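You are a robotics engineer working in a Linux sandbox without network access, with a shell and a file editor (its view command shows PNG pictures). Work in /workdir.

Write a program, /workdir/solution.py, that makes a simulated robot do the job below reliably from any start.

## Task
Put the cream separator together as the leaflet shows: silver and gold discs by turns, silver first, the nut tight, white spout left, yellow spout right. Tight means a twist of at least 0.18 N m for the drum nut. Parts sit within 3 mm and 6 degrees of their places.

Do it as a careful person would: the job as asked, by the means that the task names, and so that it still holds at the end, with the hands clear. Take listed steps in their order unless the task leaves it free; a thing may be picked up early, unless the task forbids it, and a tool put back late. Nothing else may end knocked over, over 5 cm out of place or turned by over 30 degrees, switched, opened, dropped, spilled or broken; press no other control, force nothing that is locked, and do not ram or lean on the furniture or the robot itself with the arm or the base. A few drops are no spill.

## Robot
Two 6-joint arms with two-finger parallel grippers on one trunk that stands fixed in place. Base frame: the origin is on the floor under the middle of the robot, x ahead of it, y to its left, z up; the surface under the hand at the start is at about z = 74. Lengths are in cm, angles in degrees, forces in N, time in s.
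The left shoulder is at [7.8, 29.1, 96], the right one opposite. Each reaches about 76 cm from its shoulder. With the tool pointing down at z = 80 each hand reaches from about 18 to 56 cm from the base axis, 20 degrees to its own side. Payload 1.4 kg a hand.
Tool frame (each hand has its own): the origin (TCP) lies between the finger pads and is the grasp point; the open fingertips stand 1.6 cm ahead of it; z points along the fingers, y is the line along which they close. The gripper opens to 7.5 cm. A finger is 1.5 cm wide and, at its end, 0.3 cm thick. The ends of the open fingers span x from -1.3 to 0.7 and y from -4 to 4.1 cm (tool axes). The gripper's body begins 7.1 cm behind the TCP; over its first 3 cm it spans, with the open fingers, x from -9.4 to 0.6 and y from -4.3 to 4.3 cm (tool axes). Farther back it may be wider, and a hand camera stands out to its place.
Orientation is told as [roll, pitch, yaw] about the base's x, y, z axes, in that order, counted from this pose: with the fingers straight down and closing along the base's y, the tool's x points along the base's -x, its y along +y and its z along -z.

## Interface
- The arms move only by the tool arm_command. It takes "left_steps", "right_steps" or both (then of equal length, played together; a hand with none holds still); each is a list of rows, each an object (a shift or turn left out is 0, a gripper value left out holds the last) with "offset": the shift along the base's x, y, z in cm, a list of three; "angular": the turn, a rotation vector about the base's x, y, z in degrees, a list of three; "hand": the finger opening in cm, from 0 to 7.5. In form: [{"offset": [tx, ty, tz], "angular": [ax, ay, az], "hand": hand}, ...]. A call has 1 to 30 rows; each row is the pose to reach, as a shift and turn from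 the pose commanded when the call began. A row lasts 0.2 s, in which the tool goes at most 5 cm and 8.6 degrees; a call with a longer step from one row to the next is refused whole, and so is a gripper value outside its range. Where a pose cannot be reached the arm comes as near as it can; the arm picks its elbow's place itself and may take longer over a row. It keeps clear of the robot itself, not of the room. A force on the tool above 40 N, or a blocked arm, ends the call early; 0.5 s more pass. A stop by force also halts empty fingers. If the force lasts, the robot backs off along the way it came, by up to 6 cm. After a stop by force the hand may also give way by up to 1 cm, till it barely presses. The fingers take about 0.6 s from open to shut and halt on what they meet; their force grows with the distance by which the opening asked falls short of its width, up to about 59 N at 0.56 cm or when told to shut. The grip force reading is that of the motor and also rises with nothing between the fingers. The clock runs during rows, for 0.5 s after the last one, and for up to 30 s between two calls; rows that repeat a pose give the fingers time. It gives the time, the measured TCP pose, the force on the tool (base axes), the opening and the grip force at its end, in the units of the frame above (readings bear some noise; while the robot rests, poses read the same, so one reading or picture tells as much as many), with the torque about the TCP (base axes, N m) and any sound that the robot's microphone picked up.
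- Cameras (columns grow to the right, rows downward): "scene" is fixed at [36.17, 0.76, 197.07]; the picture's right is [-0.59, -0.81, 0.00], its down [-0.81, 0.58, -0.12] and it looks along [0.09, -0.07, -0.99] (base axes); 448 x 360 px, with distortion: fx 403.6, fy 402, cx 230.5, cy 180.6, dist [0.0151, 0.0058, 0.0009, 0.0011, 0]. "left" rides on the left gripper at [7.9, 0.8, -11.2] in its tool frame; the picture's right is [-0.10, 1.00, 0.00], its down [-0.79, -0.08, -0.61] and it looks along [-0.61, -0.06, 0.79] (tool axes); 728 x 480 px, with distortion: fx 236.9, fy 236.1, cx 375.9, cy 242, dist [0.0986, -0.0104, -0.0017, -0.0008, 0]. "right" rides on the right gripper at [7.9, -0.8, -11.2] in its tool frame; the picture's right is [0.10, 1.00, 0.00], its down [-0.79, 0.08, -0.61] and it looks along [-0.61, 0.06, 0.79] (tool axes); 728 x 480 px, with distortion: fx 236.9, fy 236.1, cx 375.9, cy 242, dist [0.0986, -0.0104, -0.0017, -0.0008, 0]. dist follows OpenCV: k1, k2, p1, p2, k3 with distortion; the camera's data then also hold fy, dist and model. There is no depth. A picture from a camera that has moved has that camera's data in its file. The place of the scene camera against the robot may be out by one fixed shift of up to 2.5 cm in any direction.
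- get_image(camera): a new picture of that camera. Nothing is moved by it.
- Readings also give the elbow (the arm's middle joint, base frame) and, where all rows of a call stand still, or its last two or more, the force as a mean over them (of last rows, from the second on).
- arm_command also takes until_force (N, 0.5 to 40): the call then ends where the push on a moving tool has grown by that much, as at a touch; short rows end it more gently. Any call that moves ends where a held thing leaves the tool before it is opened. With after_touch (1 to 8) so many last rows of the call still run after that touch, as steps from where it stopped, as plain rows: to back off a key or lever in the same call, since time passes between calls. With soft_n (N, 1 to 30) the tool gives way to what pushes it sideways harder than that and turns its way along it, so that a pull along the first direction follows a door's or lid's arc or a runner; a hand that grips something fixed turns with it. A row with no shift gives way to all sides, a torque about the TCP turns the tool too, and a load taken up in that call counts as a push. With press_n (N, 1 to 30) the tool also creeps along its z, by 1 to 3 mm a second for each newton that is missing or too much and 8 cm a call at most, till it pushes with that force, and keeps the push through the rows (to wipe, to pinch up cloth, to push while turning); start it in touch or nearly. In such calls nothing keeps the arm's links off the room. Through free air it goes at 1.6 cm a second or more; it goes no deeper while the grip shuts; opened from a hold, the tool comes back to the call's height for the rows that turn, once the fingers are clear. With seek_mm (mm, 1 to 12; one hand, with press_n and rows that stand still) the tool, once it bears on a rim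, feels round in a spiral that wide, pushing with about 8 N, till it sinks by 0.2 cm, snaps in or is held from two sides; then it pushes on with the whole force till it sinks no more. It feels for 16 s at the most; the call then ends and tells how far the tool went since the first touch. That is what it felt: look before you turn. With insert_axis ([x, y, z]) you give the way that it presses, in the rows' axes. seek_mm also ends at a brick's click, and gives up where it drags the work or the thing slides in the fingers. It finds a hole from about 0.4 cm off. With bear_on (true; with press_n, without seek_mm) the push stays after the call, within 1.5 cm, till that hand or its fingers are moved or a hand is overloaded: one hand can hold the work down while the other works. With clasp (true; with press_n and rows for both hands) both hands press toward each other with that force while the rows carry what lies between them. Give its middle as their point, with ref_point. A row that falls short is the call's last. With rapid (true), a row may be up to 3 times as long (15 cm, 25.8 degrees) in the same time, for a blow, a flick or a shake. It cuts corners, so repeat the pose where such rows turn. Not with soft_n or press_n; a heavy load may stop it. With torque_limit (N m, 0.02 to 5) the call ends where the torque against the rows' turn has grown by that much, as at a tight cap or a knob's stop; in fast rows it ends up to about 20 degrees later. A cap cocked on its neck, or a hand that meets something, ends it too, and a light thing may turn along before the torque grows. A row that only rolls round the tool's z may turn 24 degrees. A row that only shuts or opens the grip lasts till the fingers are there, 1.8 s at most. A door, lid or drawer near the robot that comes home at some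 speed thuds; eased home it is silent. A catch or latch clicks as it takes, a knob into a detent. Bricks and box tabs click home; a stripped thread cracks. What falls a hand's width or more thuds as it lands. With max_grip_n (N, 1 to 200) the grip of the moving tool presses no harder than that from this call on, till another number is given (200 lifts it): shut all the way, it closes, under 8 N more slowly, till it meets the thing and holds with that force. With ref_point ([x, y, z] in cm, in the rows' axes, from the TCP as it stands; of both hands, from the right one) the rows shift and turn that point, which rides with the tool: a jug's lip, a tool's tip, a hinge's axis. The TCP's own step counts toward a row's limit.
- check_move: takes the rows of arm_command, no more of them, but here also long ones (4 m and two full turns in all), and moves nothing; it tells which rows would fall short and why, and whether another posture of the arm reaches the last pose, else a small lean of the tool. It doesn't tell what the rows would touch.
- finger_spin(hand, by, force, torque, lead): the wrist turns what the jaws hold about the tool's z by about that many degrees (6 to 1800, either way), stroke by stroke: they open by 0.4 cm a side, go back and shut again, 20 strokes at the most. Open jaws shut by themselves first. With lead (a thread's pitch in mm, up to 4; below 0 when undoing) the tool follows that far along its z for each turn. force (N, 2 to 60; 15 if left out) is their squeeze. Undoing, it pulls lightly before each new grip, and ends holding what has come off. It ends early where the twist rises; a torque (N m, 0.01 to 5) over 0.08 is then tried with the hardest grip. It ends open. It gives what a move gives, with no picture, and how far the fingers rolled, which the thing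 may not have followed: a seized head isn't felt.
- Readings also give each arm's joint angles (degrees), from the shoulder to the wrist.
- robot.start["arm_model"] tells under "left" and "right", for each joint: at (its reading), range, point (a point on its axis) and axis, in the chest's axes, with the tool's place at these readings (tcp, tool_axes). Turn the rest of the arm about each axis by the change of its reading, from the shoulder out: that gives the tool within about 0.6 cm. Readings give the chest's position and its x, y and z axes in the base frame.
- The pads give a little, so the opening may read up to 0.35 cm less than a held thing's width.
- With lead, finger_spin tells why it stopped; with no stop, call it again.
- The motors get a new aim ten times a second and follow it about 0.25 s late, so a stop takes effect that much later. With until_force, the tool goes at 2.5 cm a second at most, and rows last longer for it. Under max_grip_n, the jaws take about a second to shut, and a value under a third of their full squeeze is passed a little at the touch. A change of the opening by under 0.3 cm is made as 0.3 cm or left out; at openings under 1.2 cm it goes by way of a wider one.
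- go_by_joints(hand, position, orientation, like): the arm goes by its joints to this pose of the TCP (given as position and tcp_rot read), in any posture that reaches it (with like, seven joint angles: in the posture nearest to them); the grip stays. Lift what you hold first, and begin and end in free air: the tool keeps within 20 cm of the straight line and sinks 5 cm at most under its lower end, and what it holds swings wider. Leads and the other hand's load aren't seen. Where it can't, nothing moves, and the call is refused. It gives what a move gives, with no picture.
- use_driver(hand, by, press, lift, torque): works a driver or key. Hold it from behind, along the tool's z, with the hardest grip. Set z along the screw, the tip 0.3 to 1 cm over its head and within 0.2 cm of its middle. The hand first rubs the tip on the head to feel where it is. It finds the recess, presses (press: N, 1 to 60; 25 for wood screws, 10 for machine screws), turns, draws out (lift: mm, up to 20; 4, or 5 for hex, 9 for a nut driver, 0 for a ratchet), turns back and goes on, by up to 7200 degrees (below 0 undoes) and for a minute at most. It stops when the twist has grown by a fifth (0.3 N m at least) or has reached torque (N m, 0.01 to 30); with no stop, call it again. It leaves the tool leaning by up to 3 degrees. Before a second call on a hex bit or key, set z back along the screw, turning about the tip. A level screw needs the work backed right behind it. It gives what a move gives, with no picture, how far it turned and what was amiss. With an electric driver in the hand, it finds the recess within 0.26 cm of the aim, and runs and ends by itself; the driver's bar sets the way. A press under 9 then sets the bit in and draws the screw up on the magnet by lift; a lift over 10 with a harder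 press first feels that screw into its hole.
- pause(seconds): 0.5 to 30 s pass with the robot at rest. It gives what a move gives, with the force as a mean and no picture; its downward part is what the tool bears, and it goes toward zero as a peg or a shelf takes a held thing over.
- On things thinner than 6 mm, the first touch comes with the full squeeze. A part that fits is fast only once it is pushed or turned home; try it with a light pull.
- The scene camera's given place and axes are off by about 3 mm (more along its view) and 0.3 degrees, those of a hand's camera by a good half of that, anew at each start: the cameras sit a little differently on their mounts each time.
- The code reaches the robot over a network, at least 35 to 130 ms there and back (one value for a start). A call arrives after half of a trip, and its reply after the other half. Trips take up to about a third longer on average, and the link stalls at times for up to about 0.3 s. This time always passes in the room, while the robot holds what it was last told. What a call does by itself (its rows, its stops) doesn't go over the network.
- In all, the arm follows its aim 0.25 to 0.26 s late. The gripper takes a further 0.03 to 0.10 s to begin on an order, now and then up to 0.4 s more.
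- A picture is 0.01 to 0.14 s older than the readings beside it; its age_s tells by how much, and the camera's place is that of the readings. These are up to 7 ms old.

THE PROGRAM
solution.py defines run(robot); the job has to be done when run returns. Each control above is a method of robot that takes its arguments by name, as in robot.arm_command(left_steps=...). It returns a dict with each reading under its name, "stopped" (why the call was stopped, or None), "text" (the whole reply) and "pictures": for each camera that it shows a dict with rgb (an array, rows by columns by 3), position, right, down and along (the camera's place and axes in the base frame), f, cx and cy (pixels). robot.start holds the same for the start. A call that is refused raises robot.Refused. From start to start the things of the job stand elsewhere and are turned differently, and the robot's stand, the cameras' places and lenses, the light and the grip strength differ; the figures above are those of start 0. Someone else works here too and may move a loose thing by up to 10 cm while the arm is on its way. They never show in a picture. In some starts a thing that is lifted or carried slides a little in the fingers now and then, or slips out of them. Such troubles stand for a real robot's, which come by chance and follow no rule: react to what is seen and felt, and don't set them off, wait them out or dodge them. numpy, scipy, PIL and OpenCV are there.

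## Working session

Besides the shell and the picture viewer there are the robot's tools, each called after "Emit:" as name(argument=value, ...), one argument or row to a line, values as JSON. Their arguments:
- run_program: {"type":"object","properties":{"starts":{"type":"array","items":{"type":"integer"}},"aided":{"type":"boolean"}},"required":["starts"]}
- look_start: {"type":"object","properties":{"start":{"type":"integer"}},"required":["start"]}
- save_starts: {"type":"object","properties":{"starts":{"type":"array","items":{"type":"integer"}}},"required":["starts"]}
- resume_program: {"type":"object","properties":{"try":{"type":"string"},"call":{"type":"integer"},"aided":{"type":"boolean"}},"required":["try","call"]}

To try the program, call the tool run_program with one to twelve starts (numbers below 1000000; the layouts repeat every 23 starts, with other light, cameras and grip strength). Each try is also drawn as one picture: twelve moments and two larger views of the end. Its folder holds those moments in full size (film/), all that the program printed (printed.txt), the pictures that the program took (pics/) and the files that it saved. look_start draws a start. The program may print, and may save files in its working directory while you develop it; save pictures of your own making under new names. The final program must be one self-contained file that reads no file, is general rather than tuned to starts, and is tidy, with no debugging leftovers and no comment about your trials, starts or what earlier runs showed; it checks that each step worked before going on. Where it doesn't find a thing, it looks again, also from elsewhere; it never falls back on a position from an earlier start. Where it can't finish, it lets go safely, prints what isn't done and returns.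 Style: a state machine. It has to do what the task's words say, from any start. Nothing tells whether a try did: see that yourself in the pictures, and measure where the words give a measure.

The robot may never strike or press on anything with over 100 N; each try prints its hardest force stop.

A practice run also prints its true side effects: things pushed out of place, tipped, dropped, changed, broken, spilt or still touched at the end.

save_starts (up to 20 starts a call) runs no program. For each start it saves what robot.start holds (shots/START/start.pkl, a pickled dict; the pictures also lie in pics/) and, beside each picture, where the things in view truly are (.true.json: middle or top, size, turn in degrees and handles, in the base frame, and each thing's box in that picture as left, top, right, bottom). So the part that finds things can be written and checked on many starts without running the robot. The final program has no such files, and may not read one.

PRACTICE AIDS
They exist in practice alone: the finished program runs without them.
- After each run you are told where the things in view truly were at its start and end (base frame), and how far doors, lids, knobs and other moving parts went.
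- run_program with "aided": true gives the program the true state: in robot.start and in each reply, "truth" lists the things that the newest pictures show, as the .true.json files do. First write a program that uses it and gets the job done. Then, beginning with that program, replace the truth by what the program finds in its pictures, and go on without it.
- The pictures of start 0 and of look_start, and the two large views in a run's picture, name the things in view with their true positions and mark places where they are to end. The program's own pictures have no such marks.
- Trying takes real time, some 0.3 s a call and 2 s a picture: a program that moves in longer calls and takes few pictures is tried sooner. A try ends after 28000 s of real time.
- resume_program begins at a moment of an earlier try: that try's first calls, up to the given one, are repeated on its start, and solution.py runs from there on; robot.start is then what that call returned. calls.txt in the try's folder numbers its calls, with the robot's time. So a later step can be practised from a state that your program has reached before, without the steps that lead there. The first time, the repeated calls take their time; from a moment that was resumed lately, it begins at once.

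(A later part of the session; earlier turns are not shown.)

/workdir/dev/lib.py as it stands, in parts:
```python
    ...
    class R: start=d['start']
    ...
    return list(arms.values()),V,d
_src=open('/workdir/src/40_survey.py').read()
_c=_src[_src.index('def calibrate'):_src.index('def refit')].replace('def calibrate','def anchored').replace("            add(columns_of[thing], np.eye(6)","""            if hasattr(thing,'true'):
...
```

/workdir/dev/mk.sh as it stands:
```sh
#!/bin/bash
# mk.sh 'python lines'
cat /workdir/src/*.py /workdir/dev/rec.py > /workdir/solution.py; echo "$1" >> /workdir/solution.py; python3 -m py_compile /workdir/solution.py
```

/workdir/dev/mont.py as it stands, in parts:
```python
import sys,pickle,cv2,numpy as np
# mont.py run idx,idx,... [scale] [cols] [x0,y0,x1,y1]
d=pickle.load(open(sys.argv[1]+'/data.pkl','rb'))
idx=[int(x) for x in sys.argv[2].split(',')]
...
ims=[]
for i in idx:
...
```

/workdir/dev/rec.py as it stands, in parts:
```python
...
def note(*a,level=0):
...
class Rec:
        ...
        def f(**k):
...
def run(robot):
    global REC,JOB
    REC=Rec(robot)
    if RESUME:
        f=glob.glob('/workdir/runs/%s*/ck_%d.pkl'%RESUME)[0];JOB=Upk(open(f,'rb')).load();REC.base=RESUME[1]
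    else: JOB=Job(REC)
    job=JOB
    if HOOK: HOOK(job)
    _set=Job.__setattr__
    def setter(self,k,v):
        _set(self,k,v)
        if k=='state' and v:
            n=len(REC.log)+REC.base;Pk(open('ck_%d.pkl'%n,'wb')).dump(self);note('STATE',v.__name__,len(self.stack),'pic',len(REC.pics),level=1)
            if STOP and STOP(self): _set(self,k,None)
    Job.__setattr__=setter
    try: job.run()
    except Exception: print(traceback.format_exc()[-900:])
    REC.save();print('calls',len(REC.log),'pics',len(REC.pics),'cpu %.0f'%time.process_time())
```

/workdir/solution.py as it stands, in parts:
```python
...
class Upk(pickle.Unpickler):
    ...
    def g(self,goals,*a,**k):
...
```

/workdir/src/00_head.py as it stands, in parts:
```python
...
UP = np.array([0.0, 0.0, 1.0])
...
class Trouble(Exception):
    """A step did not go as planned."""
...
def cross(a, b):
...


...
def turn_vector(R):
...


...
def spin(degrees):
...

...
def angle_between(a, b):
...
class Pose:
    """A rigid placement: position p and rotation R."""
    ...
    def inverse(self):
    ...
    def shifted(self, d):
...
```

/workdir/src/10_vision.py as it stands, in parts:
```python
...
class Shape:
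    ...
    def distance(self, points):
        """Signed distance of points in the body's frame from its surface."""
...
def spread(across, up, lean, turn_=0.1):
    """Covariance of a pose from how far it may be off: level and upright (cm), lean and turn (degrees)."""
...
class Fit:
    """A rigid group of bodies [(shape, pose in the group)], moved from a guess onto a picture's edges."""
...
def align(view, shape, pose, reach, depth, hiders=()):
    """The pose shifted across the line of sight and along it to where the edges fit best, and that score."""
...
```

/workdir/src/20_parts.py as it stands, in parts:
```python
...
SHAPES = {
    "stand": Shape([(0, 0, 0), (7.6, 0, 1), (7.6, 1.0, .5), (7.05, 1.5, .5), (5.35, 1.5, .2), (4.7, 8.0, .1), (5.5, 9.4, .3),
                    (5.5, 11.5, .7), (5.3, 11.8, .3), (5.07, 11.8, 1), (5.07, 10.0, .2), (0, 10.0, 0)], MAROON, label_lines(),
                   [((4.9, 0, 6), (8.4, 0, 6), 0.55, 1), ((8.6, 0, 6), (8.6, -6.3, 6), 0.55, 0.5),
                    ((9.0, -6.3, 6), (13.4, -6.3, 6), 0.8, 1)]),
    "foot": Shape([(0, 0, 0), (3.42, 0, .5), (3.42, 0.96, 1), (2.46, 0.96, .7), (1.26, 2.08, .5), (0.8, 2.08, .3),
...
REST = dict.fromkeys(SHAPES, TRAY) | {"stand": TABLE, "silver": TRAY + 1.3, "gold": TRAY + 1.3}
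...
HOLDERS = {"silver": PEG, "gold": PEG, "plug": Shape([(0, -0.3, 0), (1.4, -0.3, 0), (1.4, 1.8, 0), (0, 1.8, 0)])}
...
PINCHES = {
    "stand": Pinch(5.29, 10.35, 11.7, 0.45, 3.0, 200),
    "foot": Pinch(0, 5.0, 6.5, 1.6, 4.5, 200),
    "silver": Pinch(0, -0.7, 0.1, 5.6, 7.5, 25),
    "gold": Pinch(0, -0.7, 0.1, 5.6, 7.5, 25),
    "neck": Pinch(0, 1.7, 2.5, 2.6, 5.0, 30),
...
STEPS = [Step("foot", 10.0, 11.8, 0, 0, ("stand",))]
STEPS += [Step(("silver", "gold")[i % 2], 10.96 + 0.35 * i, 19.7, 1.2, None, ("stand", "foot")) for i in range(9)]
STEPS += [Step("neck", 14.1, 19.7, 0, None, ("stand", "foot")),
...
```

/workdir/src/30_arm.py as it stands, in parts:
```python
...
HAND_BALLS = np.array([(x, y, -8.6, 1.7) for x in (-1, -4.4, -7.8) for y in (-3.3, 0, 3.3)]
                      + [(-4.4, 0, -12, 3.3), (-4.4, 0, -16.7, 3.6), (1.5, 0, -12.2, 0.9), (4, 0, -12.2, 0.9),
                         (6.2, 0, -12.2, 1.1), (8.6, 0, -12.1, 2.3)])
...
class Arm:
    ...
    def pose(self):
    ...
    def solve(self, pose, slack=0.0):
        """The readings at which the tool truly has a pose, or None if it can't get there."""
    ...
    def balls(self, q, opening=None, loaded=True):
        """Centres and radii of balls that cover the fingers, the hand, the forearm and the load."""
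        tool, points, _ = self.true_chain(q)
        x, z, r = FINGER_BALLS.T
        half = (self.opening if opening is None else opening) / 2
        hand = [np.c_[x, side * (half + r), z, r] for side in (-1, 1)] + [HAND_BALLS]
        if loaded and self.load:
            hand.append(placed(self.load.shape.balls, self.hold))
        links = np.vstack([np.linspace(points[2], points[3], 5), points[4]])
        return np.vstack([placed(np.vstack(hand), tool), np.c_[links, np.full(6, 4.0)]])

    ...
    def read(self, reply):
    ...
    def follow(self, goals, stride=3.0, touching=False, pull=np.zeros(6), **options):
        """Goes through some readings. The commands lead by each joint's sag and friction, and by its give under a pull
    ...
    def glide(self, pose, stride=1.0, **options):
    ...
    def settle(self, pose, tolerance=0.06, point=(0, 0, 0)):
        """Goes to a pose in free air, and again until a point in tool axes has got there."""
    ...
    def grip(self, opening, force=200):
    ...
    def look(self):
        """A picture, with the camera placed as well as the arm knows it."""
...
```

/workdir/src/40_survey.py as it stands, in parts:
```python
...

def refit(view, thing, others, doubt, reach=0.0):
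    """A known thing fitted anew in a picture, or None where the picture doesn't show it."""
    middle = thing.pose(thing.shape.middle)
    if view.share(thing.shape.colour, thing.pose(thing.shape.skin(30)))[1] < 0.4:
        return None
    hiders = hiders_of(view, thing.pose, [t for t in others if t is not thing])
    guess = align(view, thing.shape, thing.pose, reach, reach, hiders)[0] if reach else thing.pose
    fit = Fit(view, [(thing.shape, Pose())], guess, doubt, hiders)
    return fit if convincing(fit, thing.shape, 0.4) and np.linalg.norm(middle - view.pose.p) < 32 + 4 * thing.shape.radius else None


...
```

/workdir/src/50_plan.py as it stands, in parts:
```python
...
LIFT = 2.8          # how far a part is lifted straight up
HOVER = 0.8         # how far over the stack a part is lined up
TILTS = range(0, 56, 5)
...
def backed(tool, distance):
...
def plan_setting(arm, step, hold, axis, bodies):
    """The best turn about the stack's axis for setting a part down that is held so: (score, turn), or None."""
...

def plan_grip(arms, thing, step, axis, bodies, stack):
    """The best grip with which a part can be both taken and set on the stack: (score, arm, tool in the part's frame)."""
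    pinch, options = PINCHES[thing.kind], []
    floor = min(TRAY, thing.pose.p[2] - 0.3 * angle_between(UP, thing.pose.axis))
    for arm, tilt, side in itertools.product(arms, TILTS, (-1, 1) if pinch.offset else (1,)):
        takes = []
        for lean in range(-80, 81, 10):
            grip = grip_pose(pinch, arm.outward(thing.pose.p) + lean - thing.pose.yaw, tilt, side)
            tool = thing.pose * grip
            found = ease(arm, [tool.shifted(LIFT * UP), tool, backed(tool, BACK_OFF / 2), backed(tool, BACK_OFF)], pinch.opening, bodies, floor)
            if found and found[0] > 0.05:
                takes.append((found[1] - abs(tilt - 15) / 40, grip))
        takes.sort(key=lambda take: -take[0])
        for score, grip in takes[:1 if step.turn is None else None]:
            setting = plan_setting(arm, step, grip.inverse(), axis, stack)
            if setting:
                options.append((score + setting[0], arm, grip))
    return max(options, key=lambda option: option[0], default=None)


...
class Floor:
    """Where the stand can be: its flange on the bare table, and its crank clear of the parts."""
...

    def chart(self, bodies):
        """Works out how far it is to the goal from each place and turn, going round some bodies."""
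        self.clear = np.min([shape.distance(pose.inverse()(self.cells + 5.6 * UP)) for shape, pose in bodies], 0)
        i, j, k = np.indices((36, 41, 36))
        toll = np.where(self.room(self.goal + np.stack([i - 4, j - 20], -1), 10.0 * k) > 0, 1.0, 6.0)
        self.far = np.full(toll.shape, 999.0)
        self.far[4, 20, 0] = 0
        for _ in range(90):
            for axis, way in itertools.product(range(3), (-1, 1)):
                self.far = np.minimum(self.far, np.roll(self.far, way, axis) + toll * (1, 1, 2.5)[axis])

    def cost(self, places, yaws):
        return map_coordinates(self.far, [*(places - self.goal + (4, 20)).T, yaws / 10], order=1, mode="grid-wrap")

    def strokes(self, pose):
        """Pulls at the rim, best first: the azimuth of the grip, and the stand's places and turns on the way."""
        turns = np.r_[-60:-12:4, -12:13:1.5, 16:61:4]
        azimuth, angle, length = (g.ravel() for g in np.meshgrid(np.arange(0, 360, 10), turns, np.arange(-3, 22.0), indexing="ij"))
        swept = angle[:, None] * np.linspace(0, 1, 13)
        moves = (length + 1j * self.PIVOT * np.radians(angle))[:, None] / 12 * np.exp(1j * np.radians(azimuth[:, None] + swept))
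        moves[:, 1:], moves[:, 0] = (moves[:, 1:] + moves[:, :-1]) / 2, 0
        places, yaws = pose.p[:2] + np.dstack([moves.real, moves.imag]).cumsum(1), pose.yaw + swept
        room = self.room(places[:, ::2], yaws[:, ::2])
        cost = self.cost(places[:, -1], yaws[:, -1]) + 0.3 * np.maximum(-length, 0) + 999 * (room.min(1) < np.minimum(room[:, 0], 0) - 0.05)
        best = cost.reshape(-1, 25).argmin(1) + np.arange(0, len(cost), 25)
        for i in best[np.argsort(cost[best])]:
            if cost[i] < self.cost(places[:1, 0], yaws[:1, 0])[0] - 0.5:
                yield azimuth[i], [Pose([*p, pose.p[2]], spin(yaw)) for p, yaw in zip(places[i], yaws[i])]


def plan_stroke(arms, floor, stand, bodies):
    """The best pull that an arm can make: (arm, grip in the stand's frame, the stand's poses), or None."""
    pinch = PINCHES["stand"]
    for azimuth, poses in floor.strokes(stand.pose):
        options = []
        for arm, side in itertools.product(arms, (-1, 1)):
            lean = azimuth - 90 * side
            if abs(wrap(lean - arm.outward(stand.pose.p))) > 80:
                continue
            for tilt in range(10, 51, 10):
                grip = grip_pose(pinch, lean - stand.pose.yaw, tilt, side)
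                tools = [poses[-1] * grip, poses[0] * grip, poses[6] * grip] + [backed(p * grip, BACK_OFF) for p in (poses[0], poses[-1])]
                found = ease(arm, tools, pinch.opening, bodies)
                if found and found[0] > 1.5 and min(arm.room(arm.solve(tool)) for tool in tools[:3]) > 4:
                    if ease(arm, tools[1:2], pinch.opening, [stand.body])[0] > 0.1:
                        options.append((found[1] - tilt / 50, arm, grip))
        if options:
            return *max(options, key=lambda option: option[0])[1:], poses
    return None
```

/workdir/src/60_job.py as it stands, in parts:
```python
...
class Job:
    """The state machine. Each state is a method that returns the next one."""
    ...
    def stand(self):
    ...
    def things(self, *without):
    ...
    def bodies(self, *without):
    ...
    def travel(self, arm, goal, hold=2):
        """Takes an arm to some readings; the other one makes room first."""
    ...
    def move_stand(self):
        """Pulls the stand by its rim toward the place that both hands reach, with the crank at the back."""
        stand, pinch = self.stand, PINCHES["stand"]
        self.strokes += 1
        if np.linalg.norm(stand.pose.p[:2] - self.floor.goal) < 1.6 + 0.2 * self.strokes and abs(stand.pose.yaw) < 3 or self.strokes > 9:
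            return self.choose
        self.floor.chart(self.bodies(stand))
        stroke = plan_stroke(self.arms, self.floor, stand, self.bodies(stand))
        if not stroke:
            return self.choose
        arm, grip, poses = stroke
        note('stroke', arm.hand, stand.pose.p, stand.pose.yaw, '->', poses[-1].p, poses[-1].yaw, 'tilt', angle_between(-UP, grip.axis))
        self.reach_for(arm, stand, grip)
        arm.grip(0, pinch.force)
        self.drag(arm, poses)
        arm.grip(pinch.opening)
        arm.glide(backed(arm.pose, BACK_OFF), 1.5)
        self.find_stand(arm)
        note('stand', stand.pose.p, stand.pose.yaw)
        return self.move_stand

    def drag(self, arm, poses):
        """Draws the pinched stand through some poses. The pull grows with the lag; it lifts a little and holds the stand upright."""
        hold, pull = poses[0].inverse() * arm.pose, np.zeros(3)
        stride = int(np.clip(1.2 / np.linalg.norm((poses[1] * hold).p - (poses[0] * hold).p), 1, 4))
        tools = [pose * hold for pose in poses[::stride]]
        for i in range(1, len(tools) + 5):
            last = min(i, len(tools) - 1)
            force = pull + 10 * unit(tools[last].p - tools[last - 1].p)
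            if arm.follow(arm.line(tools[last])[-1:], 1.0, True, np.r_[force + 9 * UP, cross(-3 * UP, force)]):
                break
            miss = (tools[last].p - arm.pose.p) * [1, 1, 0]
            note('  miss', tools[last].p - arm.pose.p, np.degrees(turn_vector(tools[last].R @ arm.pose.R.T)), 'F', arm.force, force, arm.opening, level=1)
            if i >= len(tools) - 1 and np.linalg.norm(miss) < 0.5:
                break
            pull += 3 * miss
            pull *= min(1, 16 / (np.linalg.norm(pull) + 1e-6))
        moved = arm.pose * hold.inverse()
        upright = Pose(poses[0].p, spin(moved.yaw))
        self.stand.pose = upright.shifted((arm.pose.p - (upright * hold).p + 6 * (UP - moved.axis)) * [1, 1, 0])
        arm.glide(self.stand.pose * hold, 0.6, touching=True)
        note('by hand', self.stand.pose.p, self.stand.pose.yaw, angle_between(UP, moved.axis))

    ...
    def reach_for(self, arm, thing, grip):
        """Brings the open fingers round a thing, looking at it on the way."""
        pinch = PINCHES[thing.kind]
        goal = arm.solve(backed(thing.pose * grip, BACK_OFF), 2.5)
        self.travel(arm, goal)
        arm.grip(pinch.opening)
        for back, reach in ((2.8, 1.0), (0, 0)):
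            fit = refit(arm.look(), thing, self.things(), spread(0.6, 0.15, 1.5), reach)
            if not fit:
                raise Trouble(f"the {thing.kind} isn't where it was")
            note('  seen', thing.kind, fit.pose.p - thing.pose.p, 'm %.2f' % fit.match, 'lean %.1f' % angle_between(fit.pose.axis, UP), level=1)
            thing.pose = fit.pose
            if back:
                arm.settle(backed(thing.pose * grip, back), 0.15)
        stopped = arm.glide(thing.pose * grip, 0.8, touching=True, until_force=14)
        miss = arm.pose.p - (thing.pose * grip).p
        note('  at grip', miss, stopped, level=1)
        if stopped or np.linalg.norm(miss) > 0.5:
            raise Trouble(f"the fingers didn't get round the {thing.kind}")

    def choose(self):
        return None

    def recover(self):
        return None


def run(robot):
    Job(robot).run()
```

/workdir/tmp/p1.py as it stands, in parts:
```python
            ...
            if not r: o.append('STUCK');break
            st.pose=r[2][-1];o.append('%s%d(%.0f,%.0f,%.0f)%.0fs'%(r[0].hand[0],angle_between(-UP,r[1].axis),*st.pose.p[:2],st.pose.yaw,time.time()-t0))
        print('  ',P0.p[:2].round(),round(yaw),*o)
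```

View /workdir/tmp/a.png

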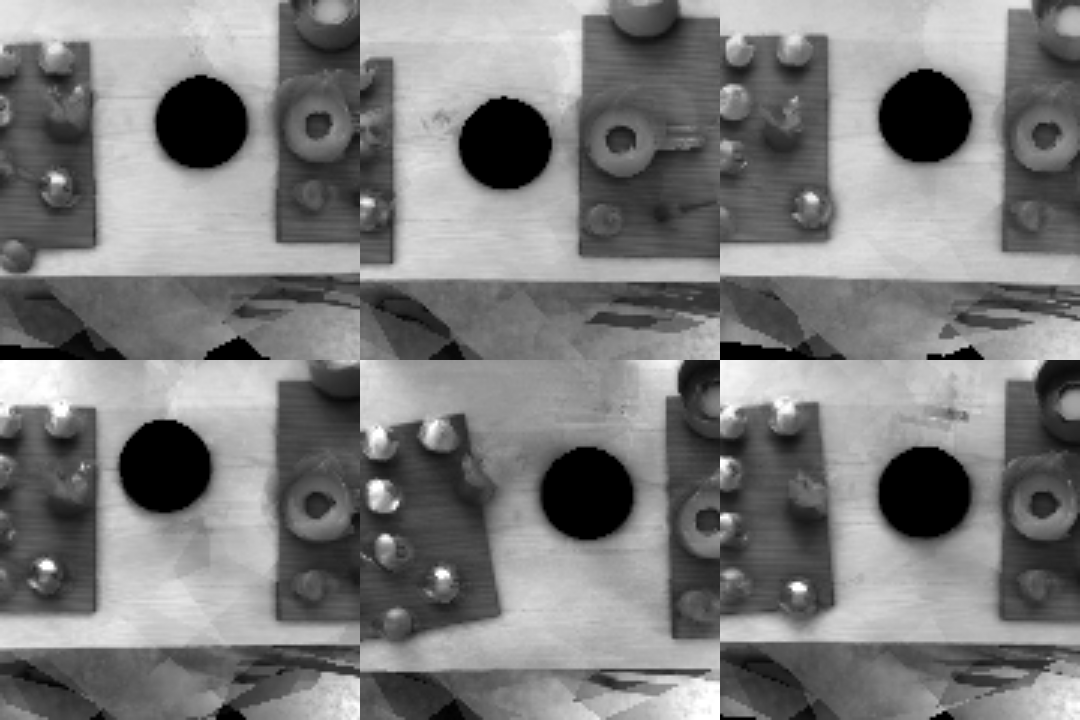

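```bash
cd /workdir; cut -c1-150 runs/013_start11/log.txt; python3 dev/mont.py runs/013_start11 2,3,4,5,6,7 1 2 0,0,728,330; python3 - <<'E'
import pickle
d=pickle.load(open('runs/013_start11/data.pkl','rb'))
for i,(n,k,r) in enumerate(d['log']):
    ex=[(a,b) for a,b in r.items() if not(a.startswith(('left_','right_','chest')) or a in('text','time')) and b]
    if ex: print(i+45,n,str(ex)[:400])
E
```

```text
45 stroke left [58.99 -5.91 73.79] 170.31 -> [38.33 -8.59 73.79] 114.31 tilt 40.00
49   seen stand [ 0.07  0.07 -0.16] m 0.58 lean 0.9
54   seen stand [-0.06  0.19  0.04] m 0.57 lean 0.7
55   at grip [-0.16  0.04 -0.11] None
59   miss [-0.49  0.32 -0.52] [ 1.43  0.74 -1.05] F [15.5 -0.3 -8.7] [-9.35 -3.56  0.  ] 0.54
60   miss [-0.56  0.35 -0.55] [ 1.48  1.25 -0.26] F [17.5 -0.5 -8.5] [-11.08  -1.81   0.  ] 0.57
61   miss [-1.34 -0.03 -1.05] [ 0.93  3.18 -1.79] F [17.5  1.8  0.9] [-12.96   0.01   0.  ] 0.60
64   miss [-1.25  0.14 -1.1 ] [ 0.83  3.04 -1.74] F [16.8  2.9 -7.7] [-17.12   0.73   0.  ] 0.51
65   miss [-0.96  0.5  -1.17] [ 1.43  2.73 -0.85] F [19.6  0.2 -2.1] [-20.92   1.95   0.  ] 0.51
66   miss [-1.04  0.72 -1.14] [ 1.95  2.64 -1.65] F [20.   0.9 -0.9] [-23.81   4.27   0.  ] 0.54
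69   miss [-0.95  0.83 -1.12] [ 2.28  2.16 -1.84] F [19.4  0.4 -0.5] [-25.01   6.57   0.  ] 0.60
70   miss [-0.99  0.73 -1.07] [ 2.34  2.27 -2.13] F [17.9 -0.7  0.8] [-24.46   8.44   0.  ] 0.66
72 by hand [35.04 -9.2  73.79] 126.38 18.46
78 STATE recover 1 pic 10
45 arm_command [("right joints allow a turn about the tool's z of", [160.0, -90.0])]
46 arm_command [("right joints allow a turn about the tool's z of", [120.0, -130.0])]
47 arm_command [("left joints allow a turn about the tool's z of", [120.0, -120.0])]
48 arm_command [("left joints allow a turn about the tool's z of", [120.0, -120.0])]
50 arm_command [("left joints allow a turn about the tool's z of", [120.0, -120.0])]
51 arm_command [("left joints allow a turn about the tool's z of", [120.0, -120.0])]
52 arm_command [("left joints allow a turn about the tool's z of", [120.0, -120.0])]
53 arm_command [("left joints allow a turn about the tool's z of", [120.0, -120.0])]
55 arm_command [("left joints allow a turn about the tool's z of", [120.0, -120.0])]
56 arm_command [("left joints allow a turn about the tool's z of", [120.0, -120.0])]
57 arm_command [("left joints allow a turn about the tool's z of", [120.0, -110.0])]
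60 arm_command [("left joints allow a turn about the tool's z of", [120.0, -120.0])]
61 arm_command [("left joints allow a turn about the tool's z of", [110.0, -120.0])]
62 arm_command [("left joints allow a turn about the tool's z of", [110.0, -120.0])]
65 arm_command [("left joints allow a turn about the tool's z of", [110.0, -120.0])]
66 arm_command [("left joints allow a turn about the tool's z of", [110.0, -130.0])]
67 arm_command [("left joints allow a turn about the tool's z of", [110.0, -130.0])]
70 arm_command [("left joints allow a turn about the tool's z of", [100.0, -130.0])]
71 arm_command [('stopped', 'stopped in row 4 (left hand): the held thing left the tool; the commanded pose is now the measured one'), ("left joints allow a turn about the tool's z of", [100.0, -140.0]), ('stopped in row 4 (left hand)', 'the held thing left the tool; the commanded pose is now the measured one')]
72 arm_command [("left joints allow a turn about the tool's z of", [100.0, -140.0])]
73 arm_command [("left joints allow a turn about the tool's z of", [100.0, -140.0])]
74 arm_command [("left joints allow a turn about the tool's z of", [90.0, -140.0])]
75 arm_command [("left joints allow a turn about the tool's z of", [80.0, -160.0])]
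77 arm_command [("left joints allow a turn about the tool's z of", [170.0, -70.0])]
```

View /workdir/tmp/a.png

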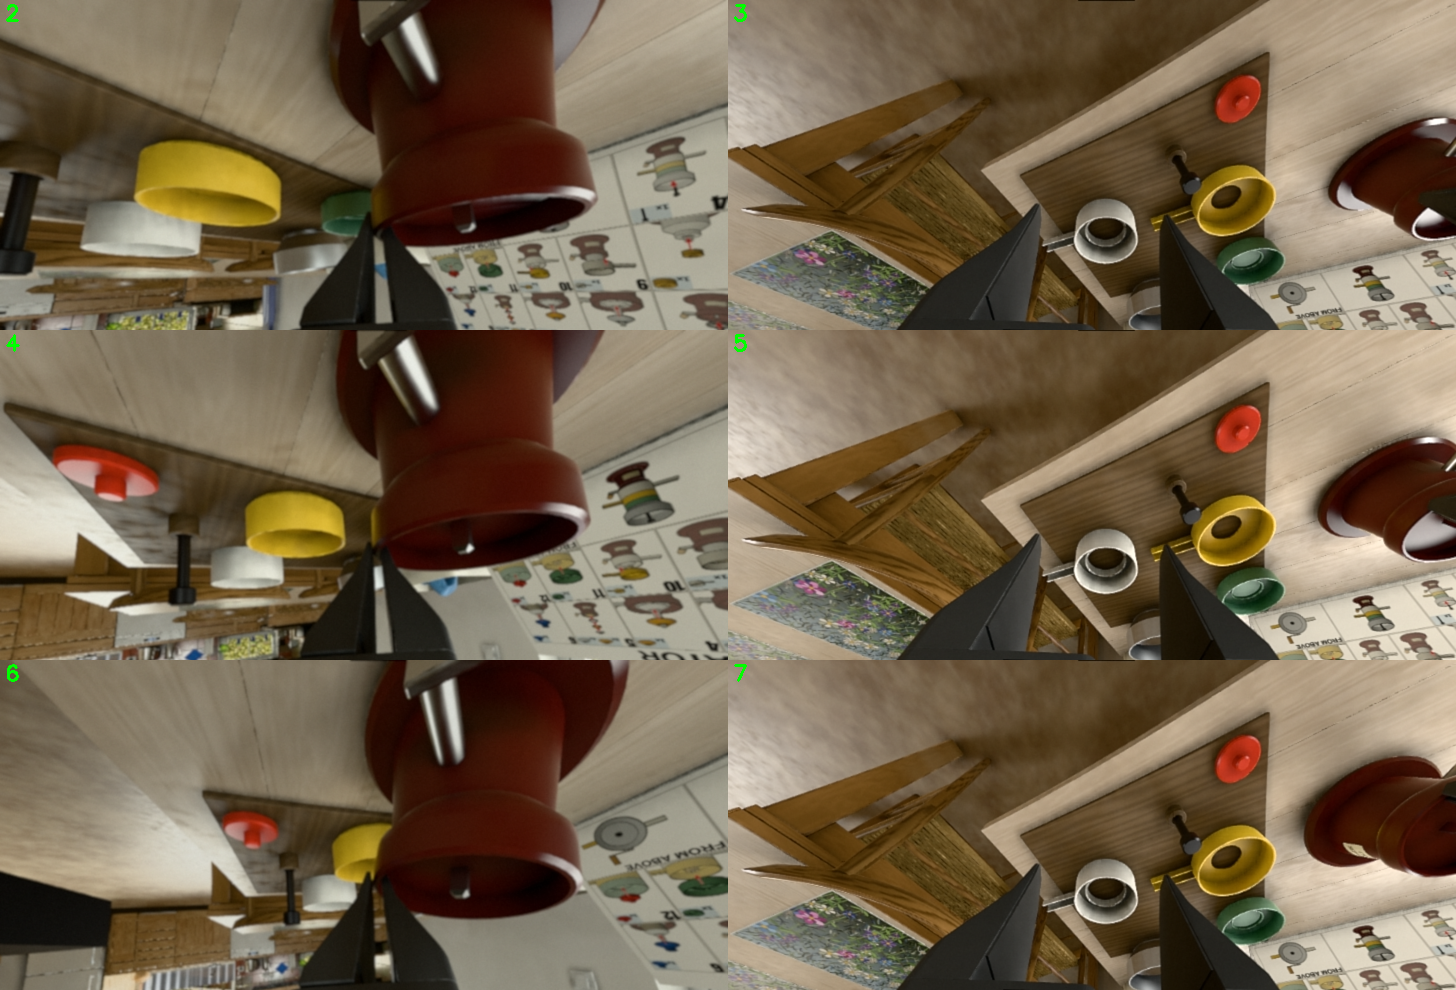

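```bash
cd /workdir; python3 - <<'E'
s=open('src/50_plan.py').read()
a=s.index('    def chart(self');b=s.index('def plan_stroke')
s=s[:a]+'''    def chart(self, bodies):
        """Works out how much swinging leads to the goal from each place and turn, going round some bodies."""
        self.clear = np.min([shape.distance(pose.inverse()(self.cells + 5.6 * UP)) for shape, pose in bodies], 0)
        i, j, k = np.indices((36, 41, 36))
        toll = np.where(self.room(self.goal + np.stack([i - 4, j - 20], -1), 10.0 * k) > 0, 1.0, 6.0)
        self.far = np.full(toll.shape, 999.0)
        self.far[4, 20, 0] = 0
        for _ in range(60):
            for move in itertools.product((-1, 0, 1), repeat=3):
                shift, twist = np.hypot(*move[:2]), 1.2 * abs(move[2])
                self.far = np.minimum(self.far, np.roll(self.far, move, (0, 1, 2)) + toll * (max(shift, twist) + 0.35 * min(shift, twist)))

    def cost(self, places, yaws):
        return map_coordinates(self.far, [*(places - self.goal + (4, 20)).T, yaws / 10], order=1, mode="grid-wrap")

    def strokes(self, pose):
        """Swings by the rim, best first: the azimuth of the grip, and the stand's poses on the way.

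        A straight pull at the rim would tip the stand, so each swing draws it only a little toward the grip."""
        turns = np.r_[-52:-12:4, -12:13:1.5, 16:53:4]
        azimuth, angle, draw = (g.ravel() for g in np.meshgrid(np.arange(0, 360, 10), turns, np.linspace(0, 0.05, 3), indexing="ij"))
        swept = angle[:, None] * np.linspace(0, 1, 13)
        moves = (draw * abs(angle) + 1j * self.PIVOT * np.radians(angle))[:, None] / 12 * np.exp(1j * np.radians(azimuth[:, None] + swept))
        moves[:, 1:], moves[:, 0] = (moves[:, 1:] + moves[:, :-1]) / 2, 0
        places, yaws = pose.p[:2] + np.dstack([moves.real, moves.imag]).cumsum(1), pose.yaw + swept
        room = self.room(places[:, ::2], yaws[:, ::2])
        cost = self.cost(places[:, -1], yaws[:, -1]) + 999 * (room.min(1) < np.minimum(room[:, 0], 0) - 0.05)
        for i in np.argsort(cost)[:np.sum(cost < self.cost(places[:1, 0], yaws[:1, 0])[0] - 0.1)]:
            yield azimuth[i], [Pose([*p, pose.p[2]], spin(yaw)) for p, yaw in zip(places[i], yaws[i])]


'''+s[b:]
s=s.replace("for tilt in range(10, 51, 10):","for tilt in range(5, 46, 8):").replace("found[1] - tilt / 50","found[1] - tilt / 15")
open('src/50_plan.py','w').write(s)
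s=open('tmp/p1.py').read().replace('range(9)','range(14)').replace("<2 and","<2.2 and").replace("%.0fs'","'").replace(",time.time()-t0))\n        print","))\n        print")
open('tmp/p1.py','w').write(s)
E
sed -i 's/Pinch(5.29, 10.35/Pinch(5.29, 10.15/' src/20_parts.py; sed -i 's/\[stand.body\])\[0\] > 0.1/[stand.body])[0] > -0.05/' src/50_plan.py
export OMP_NUM_THREADS=1 OPENBLAS_NUM_THREADS=1; time python3 tmp/p1.py
```

```text
0 goal [37. -9.] t 0.3
   [53. -9.] 33 r13(48,-9,-19) r13(42,-9,33) r5(38,-9,-7) r5(37,-9,1)
   [53. -9.] 170 r13(48,-9,118) r5(42,-9,66) r5(37,-9,14) r5(37,-8,4) r5(37,-9,-1)
   [53. -9.] -150 r29(48,-8,-98) r21(42,-7,-46) r4(37,-9,6) r4(37,-9,2)
1 goal [37.  -2.5] t 0.2
   [51.  0.] 116 r21(45,-1,64) r13(40,-2,12) r5(38,-2,-8) r5(37,-2,3)
   [51.  0.] 170 r21(45,-1,118) r13(40,-2,66) r5(37,-2,30) l5(39,-2,14) r5(37,-2,2)
   [51.  0.] -150 l13(45,1,-98) l13(40,3,-46) r5(37,-2,6) r5(37,-2,3) STUCK
2 goal [37. -9.] t 0.2
   [55. -8.] 22 r13(50,-8,-30) r13(44,-9,22) r5(40,-9,-18) r5(38,-9,2)
   [55. -8.] 170 r21(50,-9,118) r5(44,-9,66) r5(39,-9,14) r5(37,-9,-2)
   [55. -8.] -150 r29(50,-7,-98) r21(45,-5,-46) r5(40,-8,6) r5(38,-8,-10) r5(37,-9,0)
3 goal [37. -9.] t 0.2
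   [58. -3.] -110 r29(53,-5,-58) r21(48,-7,-6) r13(42,-9,46) r5(37,-9,-2)
   [58. -3.] 170 r29(53,-5,-138) r21(48,-7,-86) r13(42,-7,-34) r5(38,-9,10) r5(37,-9,2)
   [58. -3.] -150 r29(53,-5,-98) r29(47,-5,-46) r13(42,-7,6) r5(39,-8,-22) r4(37,-9,2)
4 goal [34.  -9.5] t 0.2
   [ 52. -14.] -3 r21(47,-12,49) r5(41,-11,-3) r5(38,-9,33) r5(34,-10,1)
   [ 52. -14.] 170 r13(47,-13,118) r5(41,-12,66) r5(36,-10,14) r5(34,-9,-2)
   [ 52. -14.] -150 r21(47,-12,-98) r13(42,-11,-46) r5(36,-9,6) r5(35,-9,-6) r5(34,-10,0)
5 goal [37. -9.] t 0.2
   [53. -9.] -12 r21(47,-9,40) r5(42,-9,-12) r5(39,-9,16) r5(37,-9,0)
   [53. -9.] 170 r13(47,-10,118) r5(42,-9,66) r5(37,-9,14) r5(37,-10,4) r5(37,-9,-1)
   [53. -9.] -150 r21(47,-8,-98) r13(42,-7,-46) r5(38,-9,2)
real	0m5.938s
user	0m5.452s
sys	0m0.497s
```

```bash
cd /workdir; python3 - <<'E'
s=open('src/30_arm.py').read()
s=s.replace('''        hand = [np.c_[x, side * (half + r), z, r] for side in (-1, 1)] + [HAND_BALLS]
''','''        hand = [np.c_[x, side * (half + r), z, r] for side in (-1, 1)] + [HAND_BALLS + [0, 0, 0, 0.5]]
''')
open('src/30_arm.py','w').write(s)
s=open('src/40_survey.py').read()
s=s.replace('''def refit(view, thing, others, doubt, reach=0.0):''','''def refit(view, thing, others, doubt, reach=0.0, turned=False):''').replace("    fit = Fit(view, [(thing.shape, Pose())], guess, doubt, hiders)\n    return fit if","    fit = Fit(view, [(thing.shape, Pose())], guess, doubt, hiders, turned)\n    return fit if")
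open('src/40_survey.py','w').write(s)
s=open('src/60_job.py').read()
s=s.replace("force + 9 * UP, cross(-3 * UP, force)","force + 6 * UP, cross(-3 * UP, force)").replace("pull + 10 * unit","pull + 8 * unit").replace("min(1, 16 /","min(1, 13 /").replace("len(tools) + 5","len(tools) + 3")
s=s.replace("or self.strokes > 9","or self.strokes > 12").replace("1.6 + 0.2 * self.strokes","1.2 + 0.2 * self.strokes")
s=s.replace('''        moved = arm.pose * hold.inverse()
''','''        moved = arm.pose * hold.inverse()
        dbg=Fit(arm.look(),[(self.stand.shape,Pose())],moved,spread(1,.5,6,6),turned=True,blurs=(8,6,4,3,2,1.3,.9));note('lean in hand',angle_between(UP,dbg.pose.axis),dbg.pose.p,dbg.match)
''')
s=s.replace("refit(arm.look(), thing, self.things(), spread(0.6, 0.15, 1.5), reach)","refit(arm.look(), thing, self.things(), spread(0.6, 0.15, 1.5, 2), reach, True)")
a=s.index('    def choose(self):')
s=s[:a]+'''    def choose(self):
        """Decides which part comes next, and how it is to be gripped."""
        if len(self.stack) > len(STEPS):
            return self.finish
        parts = [t for t in self.loose if t.kind == self.step.kind]
        if not parts:
            return self.search
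        pairs = sorted(itertools.product(self.arms, parts), key=lambda p: np.linalg.norm(p[1].pose.p - p[0].points[0]))
        for arm, thing in pairs:
            grip = plan_grip(arm, thing, self.step, self.stand.pose, self.bodies(), self.bodies(thing))
            if grip:
                self.plan = arm, thing, grip
                note('pick', thing.kind, arm.hand, thing.pose.p, 'tilt', angle_between(-UP, grip.axis))
                return self.pick
        raise Trouble(f"no grip on the {self.step.kind} can be reached")

    def pick(self):
        """Takes the part and lifts it."""
        arm, thing, grip = self.plan
        pinch = PINCHES[thing.kind]
        self.reach_for(arm, thing, grip)
        hold = arm.pose.inverse() * thing.pose
        arm.grip(0, pinch.force)
        note('  width', arm.opening, level=1)
        if not pinch.width - 0.45 < arm.opening < pinch.width + (0.9 if pinch.offset else 0.25):
            raise Trouble(f"the fingers shut to {arm.opening:.1f} cm on the {thing.kind}")
        self.loose.remove(thing)
        arm.load, arm.hold = thing, hold.shifted([0, grip.inverse().p[1] - hold.p[1], 0])
        self.check_move(arm, arm.glide(arm.pose.shifted(LIFT * UP), 0.7, touching=True))
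        self.check_move(arm, arm.glide(arm.pose.shifted(0.3 * UP), hold=2))
        self.sight_load(arm, arm.look(), 0.5)
        return self.carry

    def check_move(self, arm, stopped):
        if stopped:
            raise Trouble(f"the {arm.hand} arm was stopped: {stopped}")

    def sight_load(self, arm, view, reach):
        """Measures how the part sits in the hand."""
        thing = arm.load
        thing.pose = arm.pose * arm.hold
        fit = refit(view, thing, self.stack, spread(0.3, 0.3, 4, 2), reach, True)
        if not fit:
            raise Trouble(f"the {thing.kind} doesn't show in the hand")
        hold = arm.pose.inverse() * fit.pose
        note('  in hand', hold.p - arm.hold.p, np.degrees(turn_vector(hold.R @ arm.hold.R.T)), 'm %.2f w %.0f' % (fit.match, fit.weight), np.sqrt(np.diag(fit.doubt)) * [1, 1, 1, 57, 57, 57], level=1)
        thing.pose, arm.hold = fit.pose, hold

    def sight_stack(self, view, kinds, hiders=(), reach=0.0):
        """Where the stand is by the look of some parts of the stack. The stack's parts are shifted there."""
        back = self.stand.pose.inverse()
        seen = [t for t in self.stack if t.kind in kinds]
        hiders = [t.body for t in self.stack if t not in seen] + list(hiders)
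        guess = self.stand.pose
        if reach:
            others = hiders + [t.body for t in seen[1:]]
            guess = guess.shifted(align(view, *seen[0].body, reach, 0.5, others)[0].p - seen[0].pose.p)
        fit = Fit(view, [(t.shape, back * t.pose) for t in seen], guess, spread(0.5, 0.2, 0.3), hiders)
        note('  stack', fit.pose.p - self.stand.pose.p, 'lean %.1f m %.2f w %.0f' % (angle_between(UP, fit.pose.axis), fit.match, fit.weight), np.sqrt(np.diag(fit.doubt))[:3], level=1)
        if fit.match < 0.35:
            raise Trouble("the stack isn't where it was")
        shift = (fit.pose * back)(seen[0].pose(seen[0].shape.middle)) - seen[0].pose(seen[0].shape.middle)
        for thing in self.stack:
            thing.pose = thing.pose.shifted(shift * [1, 1, 0])
        return fit.pose

    def tool_for(self, height):
        """The tool's pose that holds the part on the stack's axis at some height."""
        return self.axis * Pose(UP * height, spin(self.turn)) * self.arm.hold.inverse()

    def carry(self):
        """Brings the part over the stack."""
        arm, step = self.arm, self.step
        setting = plan_setting(arm, step, arm.hold, self.stand.pose, self.bodies())
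        if not setting:
            raise Trouble(f"the {step.kind} can't be set down as it is held")
        self.axis, self.turn = self.stand.pose, setting[1]
        self.travel(arm, arm.solve(self.tool_for(step.entry + HOVER)))
        return self.line_up

    def line_up(self):
        """Corrects the hand until one picture shows the part on the stack's axis."""
        arm, step = self.arm, self.step
        for attempt in range(4):
            view = arm.look()
            self.sight_load(arm, view, 0.0 if attempt else 0.6)
            self.axis = self.sight_stack(view, step.bases, [arm.load.body], 0.0 if attempt else 0.8)
            seen = self.axis.inverse() * arm.load.pose
            note('  lined', seen.p - UP * (step.entry + HOVER), 'lean', angle_between(UP, seen.axis), level=1)
            arm.settle(self.tool_for(step.entry + HOVER), point=arm.hold.p)
            if np.hypot(*seen.p[:2]) < 0.15 and angle_between(UP, seen.axis) < 2:
                break
        return self.lower

    def lower(self):
        """Lowers the part onto its seat, by feel."""
        arm, step = self.arm, self.step
        height, end = step.entry + HOVER, step.seat + (step.drop or -1.0)
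        while height > end + 0.01:
            height = max(height - (1.2 if height > step.seat + 2 else 0.4), end)
            self.check_move(arm, arm.glide(self.tool_for(height), 0.5, touching=True))
            reached = (self.axis.inverse() * arm.pose)(arm.hold.p)
            note('  low %.2f' % height, reached, arm.force, level=1)
            if reached[2] - height > 0.45:
                break
        note('lowered', step.kind, reached, 'seat', step.seat)
        self.reached = reached[2]
        return self.let_go

    def let_go(self):
        """Opens the fingers and draws the hand back."""
        arm, thing = self.arm, self.arm.load
        arm.follow([arm.q], touching=True)
        thing.pose = self.stand.pose * Pose(UP * min(self.reached, self.step.seat) if self.step.drop else UP * self.reached, spin(self.turn))
        arm.grip(min(PINCHES[thing.kind].width + 1.2, 7.5))
        arm.load = None
        self.stack.append(thing)
        self.check_move(arm, arm.glide(backed(arm.pose, 5.0), 1.2, hold=2))
        return self.check

    def check(self):
        """Looks whether the part sits where it belongs."""
        arm, thing = self.arm, self.stack[-1]
        step = STEPS[len(self.stack) - 2]
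        view = arm.look()
        axis = self.sight_stack(view, step.bases)
        fit = Fit(view, [(thing.shape, Pose())], axis * self.stand.pose.inverse() * thing.pose, spread(0.1, 0.4, 2, 3), [t.body for t in self.stack[:-1]], True)
        seen = axis.inverse() * fit.pose
        note('placed', thing.kind, seen.p, 'lean %.1f yaw %.0f m %.2f' % (angle_between(UP, seen.axis), seen.yaw, fit.match))
        thing.pose = self.stand.pose * Pose(UP * seen.p[2], spin(seen.yaw))
        return self.choose

    def search(self):
        return None

    def finish(self):
        return None

    def recover(self):
        return None


def run(robot):
    Job(robot).run()
'''
open('src/60_job.py','w').write(s)
s=open('src/50_plan.py').read()
s=s.replace('''def plan_grip(arms, thing, step, axis, bodies, stack):
    """The best grip with which a part can be both taken and set on the stack: (score, arm, tool in the part's frame)."""''','''def plan_grip(arm, thing, step, axis, bodies, others):
    """The best grip with which a part can be both taken and set on the stack, as the tool's pose in the part's frame, or None."""''')
s=s.replace("for arm, tilt, side in itertools.product(arms, TILTS,","for tilt, side in itertools.product(TILTS,").replace("grip.inverse(), axis, stack)","grip.inverse(), axis, others)").replace("options.append((score + setting[0], arm, grip))\n    return max(options, key=lambda option: option[0], default=None)","options.append((score + setting[0], grip))\n    return max(options, key=lambda option: option[0], default=(0, None))[1]")
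open('src/50_plan.py','w').write(s)
E
cat > tmp/p2.py <<'E'
exec(open('dev/lib.py').read())
for s in map(int,sys.argv[1:]):
    arms,V,T=pickle.load(open(f'tmp/w{s}.pkl','rb'))
    for t in T: t.shape=SHAPES[t.kind]
    st=[t for t in T if t.kind=='stand'][0];st.pose=Pose([*Floor(V,st).goal,74]);loose=[t for t in T if t is not st];stack=[st]
    H=[(HOLDERS[t.kind],Pose([*t.pose.p[:2],REST[t.kind]])) for t in loose if t.kind in HOLDERS];o=[];t0=time.time()
    for step in STEPS:
        pairs=sorted(itertools.product(arms,[t for t in loose if t.kind==step.kind]),key=lambda p:np.linalg.norm(p[1].pose.p-p[0].points[0]));g=None
        for a,t in pairs:
            g=plan_grip(a,t,step,st.pose,[x.body for x in loose+stack]+H,[x.body for x in loose+stack if x is not t]+H)
            if g: break
        o.append(step.kind+(':%s%d'%(a.hand[0],round(angle_between(-UP,g.axis))) if g else ':NONE'))
        if pairs: loose.remove(t);t.pose=st.pose*Pose(UP*step.seat,spin(step.turn or 0));stack.append(t)
    print(s,*o,'%.0fs'%(time.time()-t0))
E
export OMP_NUM_THREADS=1 OPENBLAS_NUM_THREADS=1; python3 tmp/p2.py 0 1 2 & python3 tmp/p2.py 3 4 5; wait
```

```text
0 foot:l15 silver:l20 gold:l20 silver:l20 gold:l20 silver:l20 gold:l20 silver:l25 gold:l20 silver:l30 neck:l20 hood:l25 nut:l20 white:r15 yellow:r15 chamber:r40 float:r15 bowl:r35 plug:r35 18s
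1 foot:l15 silver:l20 gold:l20 silver:l20 gold:l15 silver:l15 gold:l15 silver:l20 gold:l15 silver:l20 neck:l15 hood:l15 nut:l15 white:r15 yellow:r15 chamber:r55 float:NONE bowl:r35 plug:r35 21s
2 foot:l20 silver:l20 gold:l20 silver:l20 gold:l20 silver:l20 gold:l20 silver:l30 gold:l20 silver:l35 neck:l25 hood:l25 nut:l25 white:r5 yellow:r15 chamber:r35 float:NONE bowl:NONE plug:r30 17s
3 foot:l15 silver:l20 gold:l20 silver:l20 gold:l15 silver:l15 gold:l15 silver:l25 gold:l15 silver:l25 neck:l20 hood:l20 nut:l20 white:r15 yellow:r15 chamber:r55 float:r30 bowl:r20 plug:r30 20s
4 foot:l15 silver:l20 gold:l20 silver:l20 gold:l15 silver:l15 gold:l15 silver:l15 gold:r15 silver:l25 neck:l20 hood:l20 nut:NONE white:r15 yellow:r15 chamber:r30 float:r15 bowl:r35 plug:r30 20s
5 foot:l15 silver:l20 gold:l20 silver:l20 gold:l20 silver:l20 gold:l20 silver:l25 gold:l20 silver:l30 neck:l20 hood:l20 nut:l20 white:r10 yellow:r15 chamber:r30 float:r30 bowl:r25 plug:r30 20s
```

```bash
cd /workdir; dev/mk.sh 'STOP=lambda j:len(j.stack)>=5 and j.state.__name__=="choose"'
cat > dev/pic.py <<'E'
import sys,pickle,cv2,numpy as np,glob
# pic.py run idx,.. [scale cols x0,y0,x1,y1] : pictures with fitted traces
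d=pickle.load(open(glob.glob('/workdir/runs/'+sys.argv[1]+'*/data.pkl')[0],'rb'))
A=sys.argv+[None]*5
idx=[int(x) for x in A[2].split(',')];sc=float(A[3] or 1);cols=int(A[4] or 2);box=[int(x) for x in (A[5] or '0,0,728,330').split(',')]
ims=[]
for i in idx:
    p=d['pics'][i];im=p['pic']['rgb'][:,:,::-1]
    if im.shape[1]!=728: im=np.pad(im,((0,120),(0,280),(0,0)))
    im=cv2.resize((255*(im[box[1]:box[3],box[0]:box[2]]/255.)**.8).astype(np.uint8),None,fx=sc,fy=sc,interpolation=cv2.INTER_CUBIC)
    F=p.get('fits',[]) if not A[6] else []
    for (m,px),c in zip(F[-3:],[(255,0,255),(0,255,0),(255,255,0)]):
        for u in (px-box[:2]+.5)*sc-.5: cv2.circle(im,(int(u[0]*8),int(u[1]*8)),7,c,-1,cv2.LINE_AA,3)
    cv2.putText(im,'%d %s %s'%(i,p.get('state',''),[float(f[0]) for f in F[-3:]]),(5,16),0,0.5,(0,255,0),2);ims.append(im)
while len(ims)%cols: ims.append(ims[0]*0)
cv2.imwrite('/workdir/tmp/a.png',np.vstack([np.hstack(ims[i:i+cols]) for i in range(0,len(ims),cols)]))
E
```

```text
(no output)
```

Emit:
run_program(
  starts=[0],
  aided=true,
)

```text
start 0: the program ran to its end; ended at 517 s after 359 calls; force stops 0; side effects: none; picture: runs/014_start0/film.png
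truly, at the start (base frame, cm): cream separator stand middle [55.5, -7.3, 79.9], turned -55.0 degrees; drum foot middle [42.2, 14.5, 79.6], turned -104.0 degrees; silver cone disc middle [45.4, 33.7, 76.9], turned -89.0 degrees; gold cone disc middle [36.5, 42.2, 76.9], turned -89.0 degrees; silver cone disc middle [62.6, 14.8, 76.9], turned -89.0 degrees; gold cone disc middle [54.1, 33.9, 76.9], turned -89.0 degrees; silver cone disc middle [53.9, 42.6, 76.9], turned -89.0 degrees; gold cone disc middle [45.6, 25.0, 76.9], turned -89.0 degrees; silver cone disc middle [62.4, 23.8, 76.9], turned -89.0 degrees; gold cone disc middle [45.2, 42.4, 76.9], turned -89.0 degrees; silver cone disc middle [54.3, 25.2, 76.9], turned -89.0 degrees; blue neck disc middle [31.0, 21.7, 76.0], turned -44.0 degrees; drum hood middle [53.1, 13.4, 78.4], turned 119.0 degrees; white milk spout middle [39.6, -48.8, 77.6], turned -90.0 degrees; yellow cream spout middle [51.7, -32.0, 77.1], turned -90.0 degrees; float chamber middle [70.2, -30.7, 76.8], turned -22.0 degrees
truly, at the end (base frame, cm): cream separator stand middle [39.9, -8.3, 79.9], turned -91.0 degrees; drum foot middle [36.9, -8.2, 88.8], turned -91.0 degrees; silver cone disc middle [36.9, -8.2, 85.9], turned -143.0 degrees; gold cone disc middle [36.9, -8.2, 86.3], turned -160.0 degrees; silver cone disc middle [62.6, 14.8, 76.9], turned -89.0 degrees; gold cone disc middle [54.1, 33.9, 76.9], turned -89.0 degrees; silver cone disc middle [53.9, 42.6, 76.9], turned -89.0 degrees; gold cone disc middle [45.6, 25.0, 76.9], turned -89.0 degrees; silver cone disc middle [62.4, 23.8, 76.9], turned -89.0 degrees; gold cone disc middle [45.2, 42.4, 76.9], turned -89.0 degrees; silver cone disc middle [37.0, -8.2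, 86.7], turned -130.0 degrees; blue neck disc middle [31.0, 21.7, 76.0], turned -44.0 degrees; drum hood middle [53.1, 13.4, 78.4], turned 119.0 degrees; white milk spout middle [39.6, -48.8, 77.6], turned -90.0 degrees; yellow cream spout middle [51.7, -32.0, 77.1], turned -90.0 degrees; float chamber middle [70.2, -30.7, 76.8], turned -22.0 degrees
stroke right [53.23 -9.18 73.89] 35.26 -> [47.72 -9.28 73.89] -16.74 tilt 13.00
lean in hand 1.39 [ 48.51 -11.55  73.86] 0.65
by hand [ 48.9  -11.68  73.89] -19.48 5.31
stand [ 49.77 -12.62  73.9 ] -17.90
stroke right [ 49.77 -12.62  73.9 ] -17.90 -> [ 44.36 -11.56  73.9 ] 34.10 tilt 21.00
lean in hand 1.68 [ 44.57 -11.26  73.83] 0.64
by hand [ 44.72 -10.6   73.9 ] 34.17 2.27
stand [ 44.92 -10.23  73.97] 32.82
stroke right [ 44.92 -10.23  73.97] 32.82 -> [39.7  -8.44 73.97] -19.18 tilt 5.00
lean in hand 1.37 [38.62 -8.45 74.28] 0.62
by hand [38.83 -8.37 73.97] -23.21 2.46
stand [38.69 -8.79 74.08] -20.45
stroke right [38.69 -8.79 74.08] -20.45 -> [37.14 -9.01 74.08] -4.45 tilt 5.00
lean in hand 1.42 [37.21 -8.67 73.64] 0.36
by hand [37.68 -8.39 74.08] -5.82 1.75
stand [37.95 -8.18 74.09] -9.34
stroke right [37.95 -8.18 74.09] -9.34 -> [37.04 -8.89 74.09] 1.16 tilt 5.00
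lean in hand 1.79 [37.13 -9.21 73.92] 0.55
by hand [37.6  -8.54 74.09] -2.46 1.96
stand [37.56 -8.01 74.13] -5.45
stroke right [37.56 -8.01 74.13] -5.45 -> [37.03 -8.84 74.13] 3.55 tilt 5.00
lean in hand 1.03 [36.96 -8.88 74.03] 0.61
by hand [37.24 -8.55 74.13] -0.02 1.63
stand [37.12 -8.12 74.11] -0.14
pick foot left [42.26 14.67 74.84] tilt 15.00
lowered foot [-0.02  0.23  9.98] seat 10.00
placed foot [-0.09  0.16 10.27] lean 0.3 yaw 90 m 0.73
pick silver left [45.45 33.96 76.15] tilt 20.00
lowered silver [ 0.07 -0.05 12.36] seat 10.96
placed silver [-0.05  0.1  11.37] lean 3.9 yaw -50 m 0.67
pick gold left [36.53 42.52 76.16] tilt 20.00
lowered gold [ 0.03  0.01 12.66] seat 11.31
placed gold [-0.02  0.1  11.76] lean 1.3 yaw -70 m 0.73
pick silver left [54.37 25.42 76.09] tilt 20.00
lowered silver [-0.1   0.05 12.56] seat 11.66
placed silver [ 0.06  0.13 11.49] lean 1.8 yaw -40 m 0.61
calls 359 pics 73 cpu 46
```

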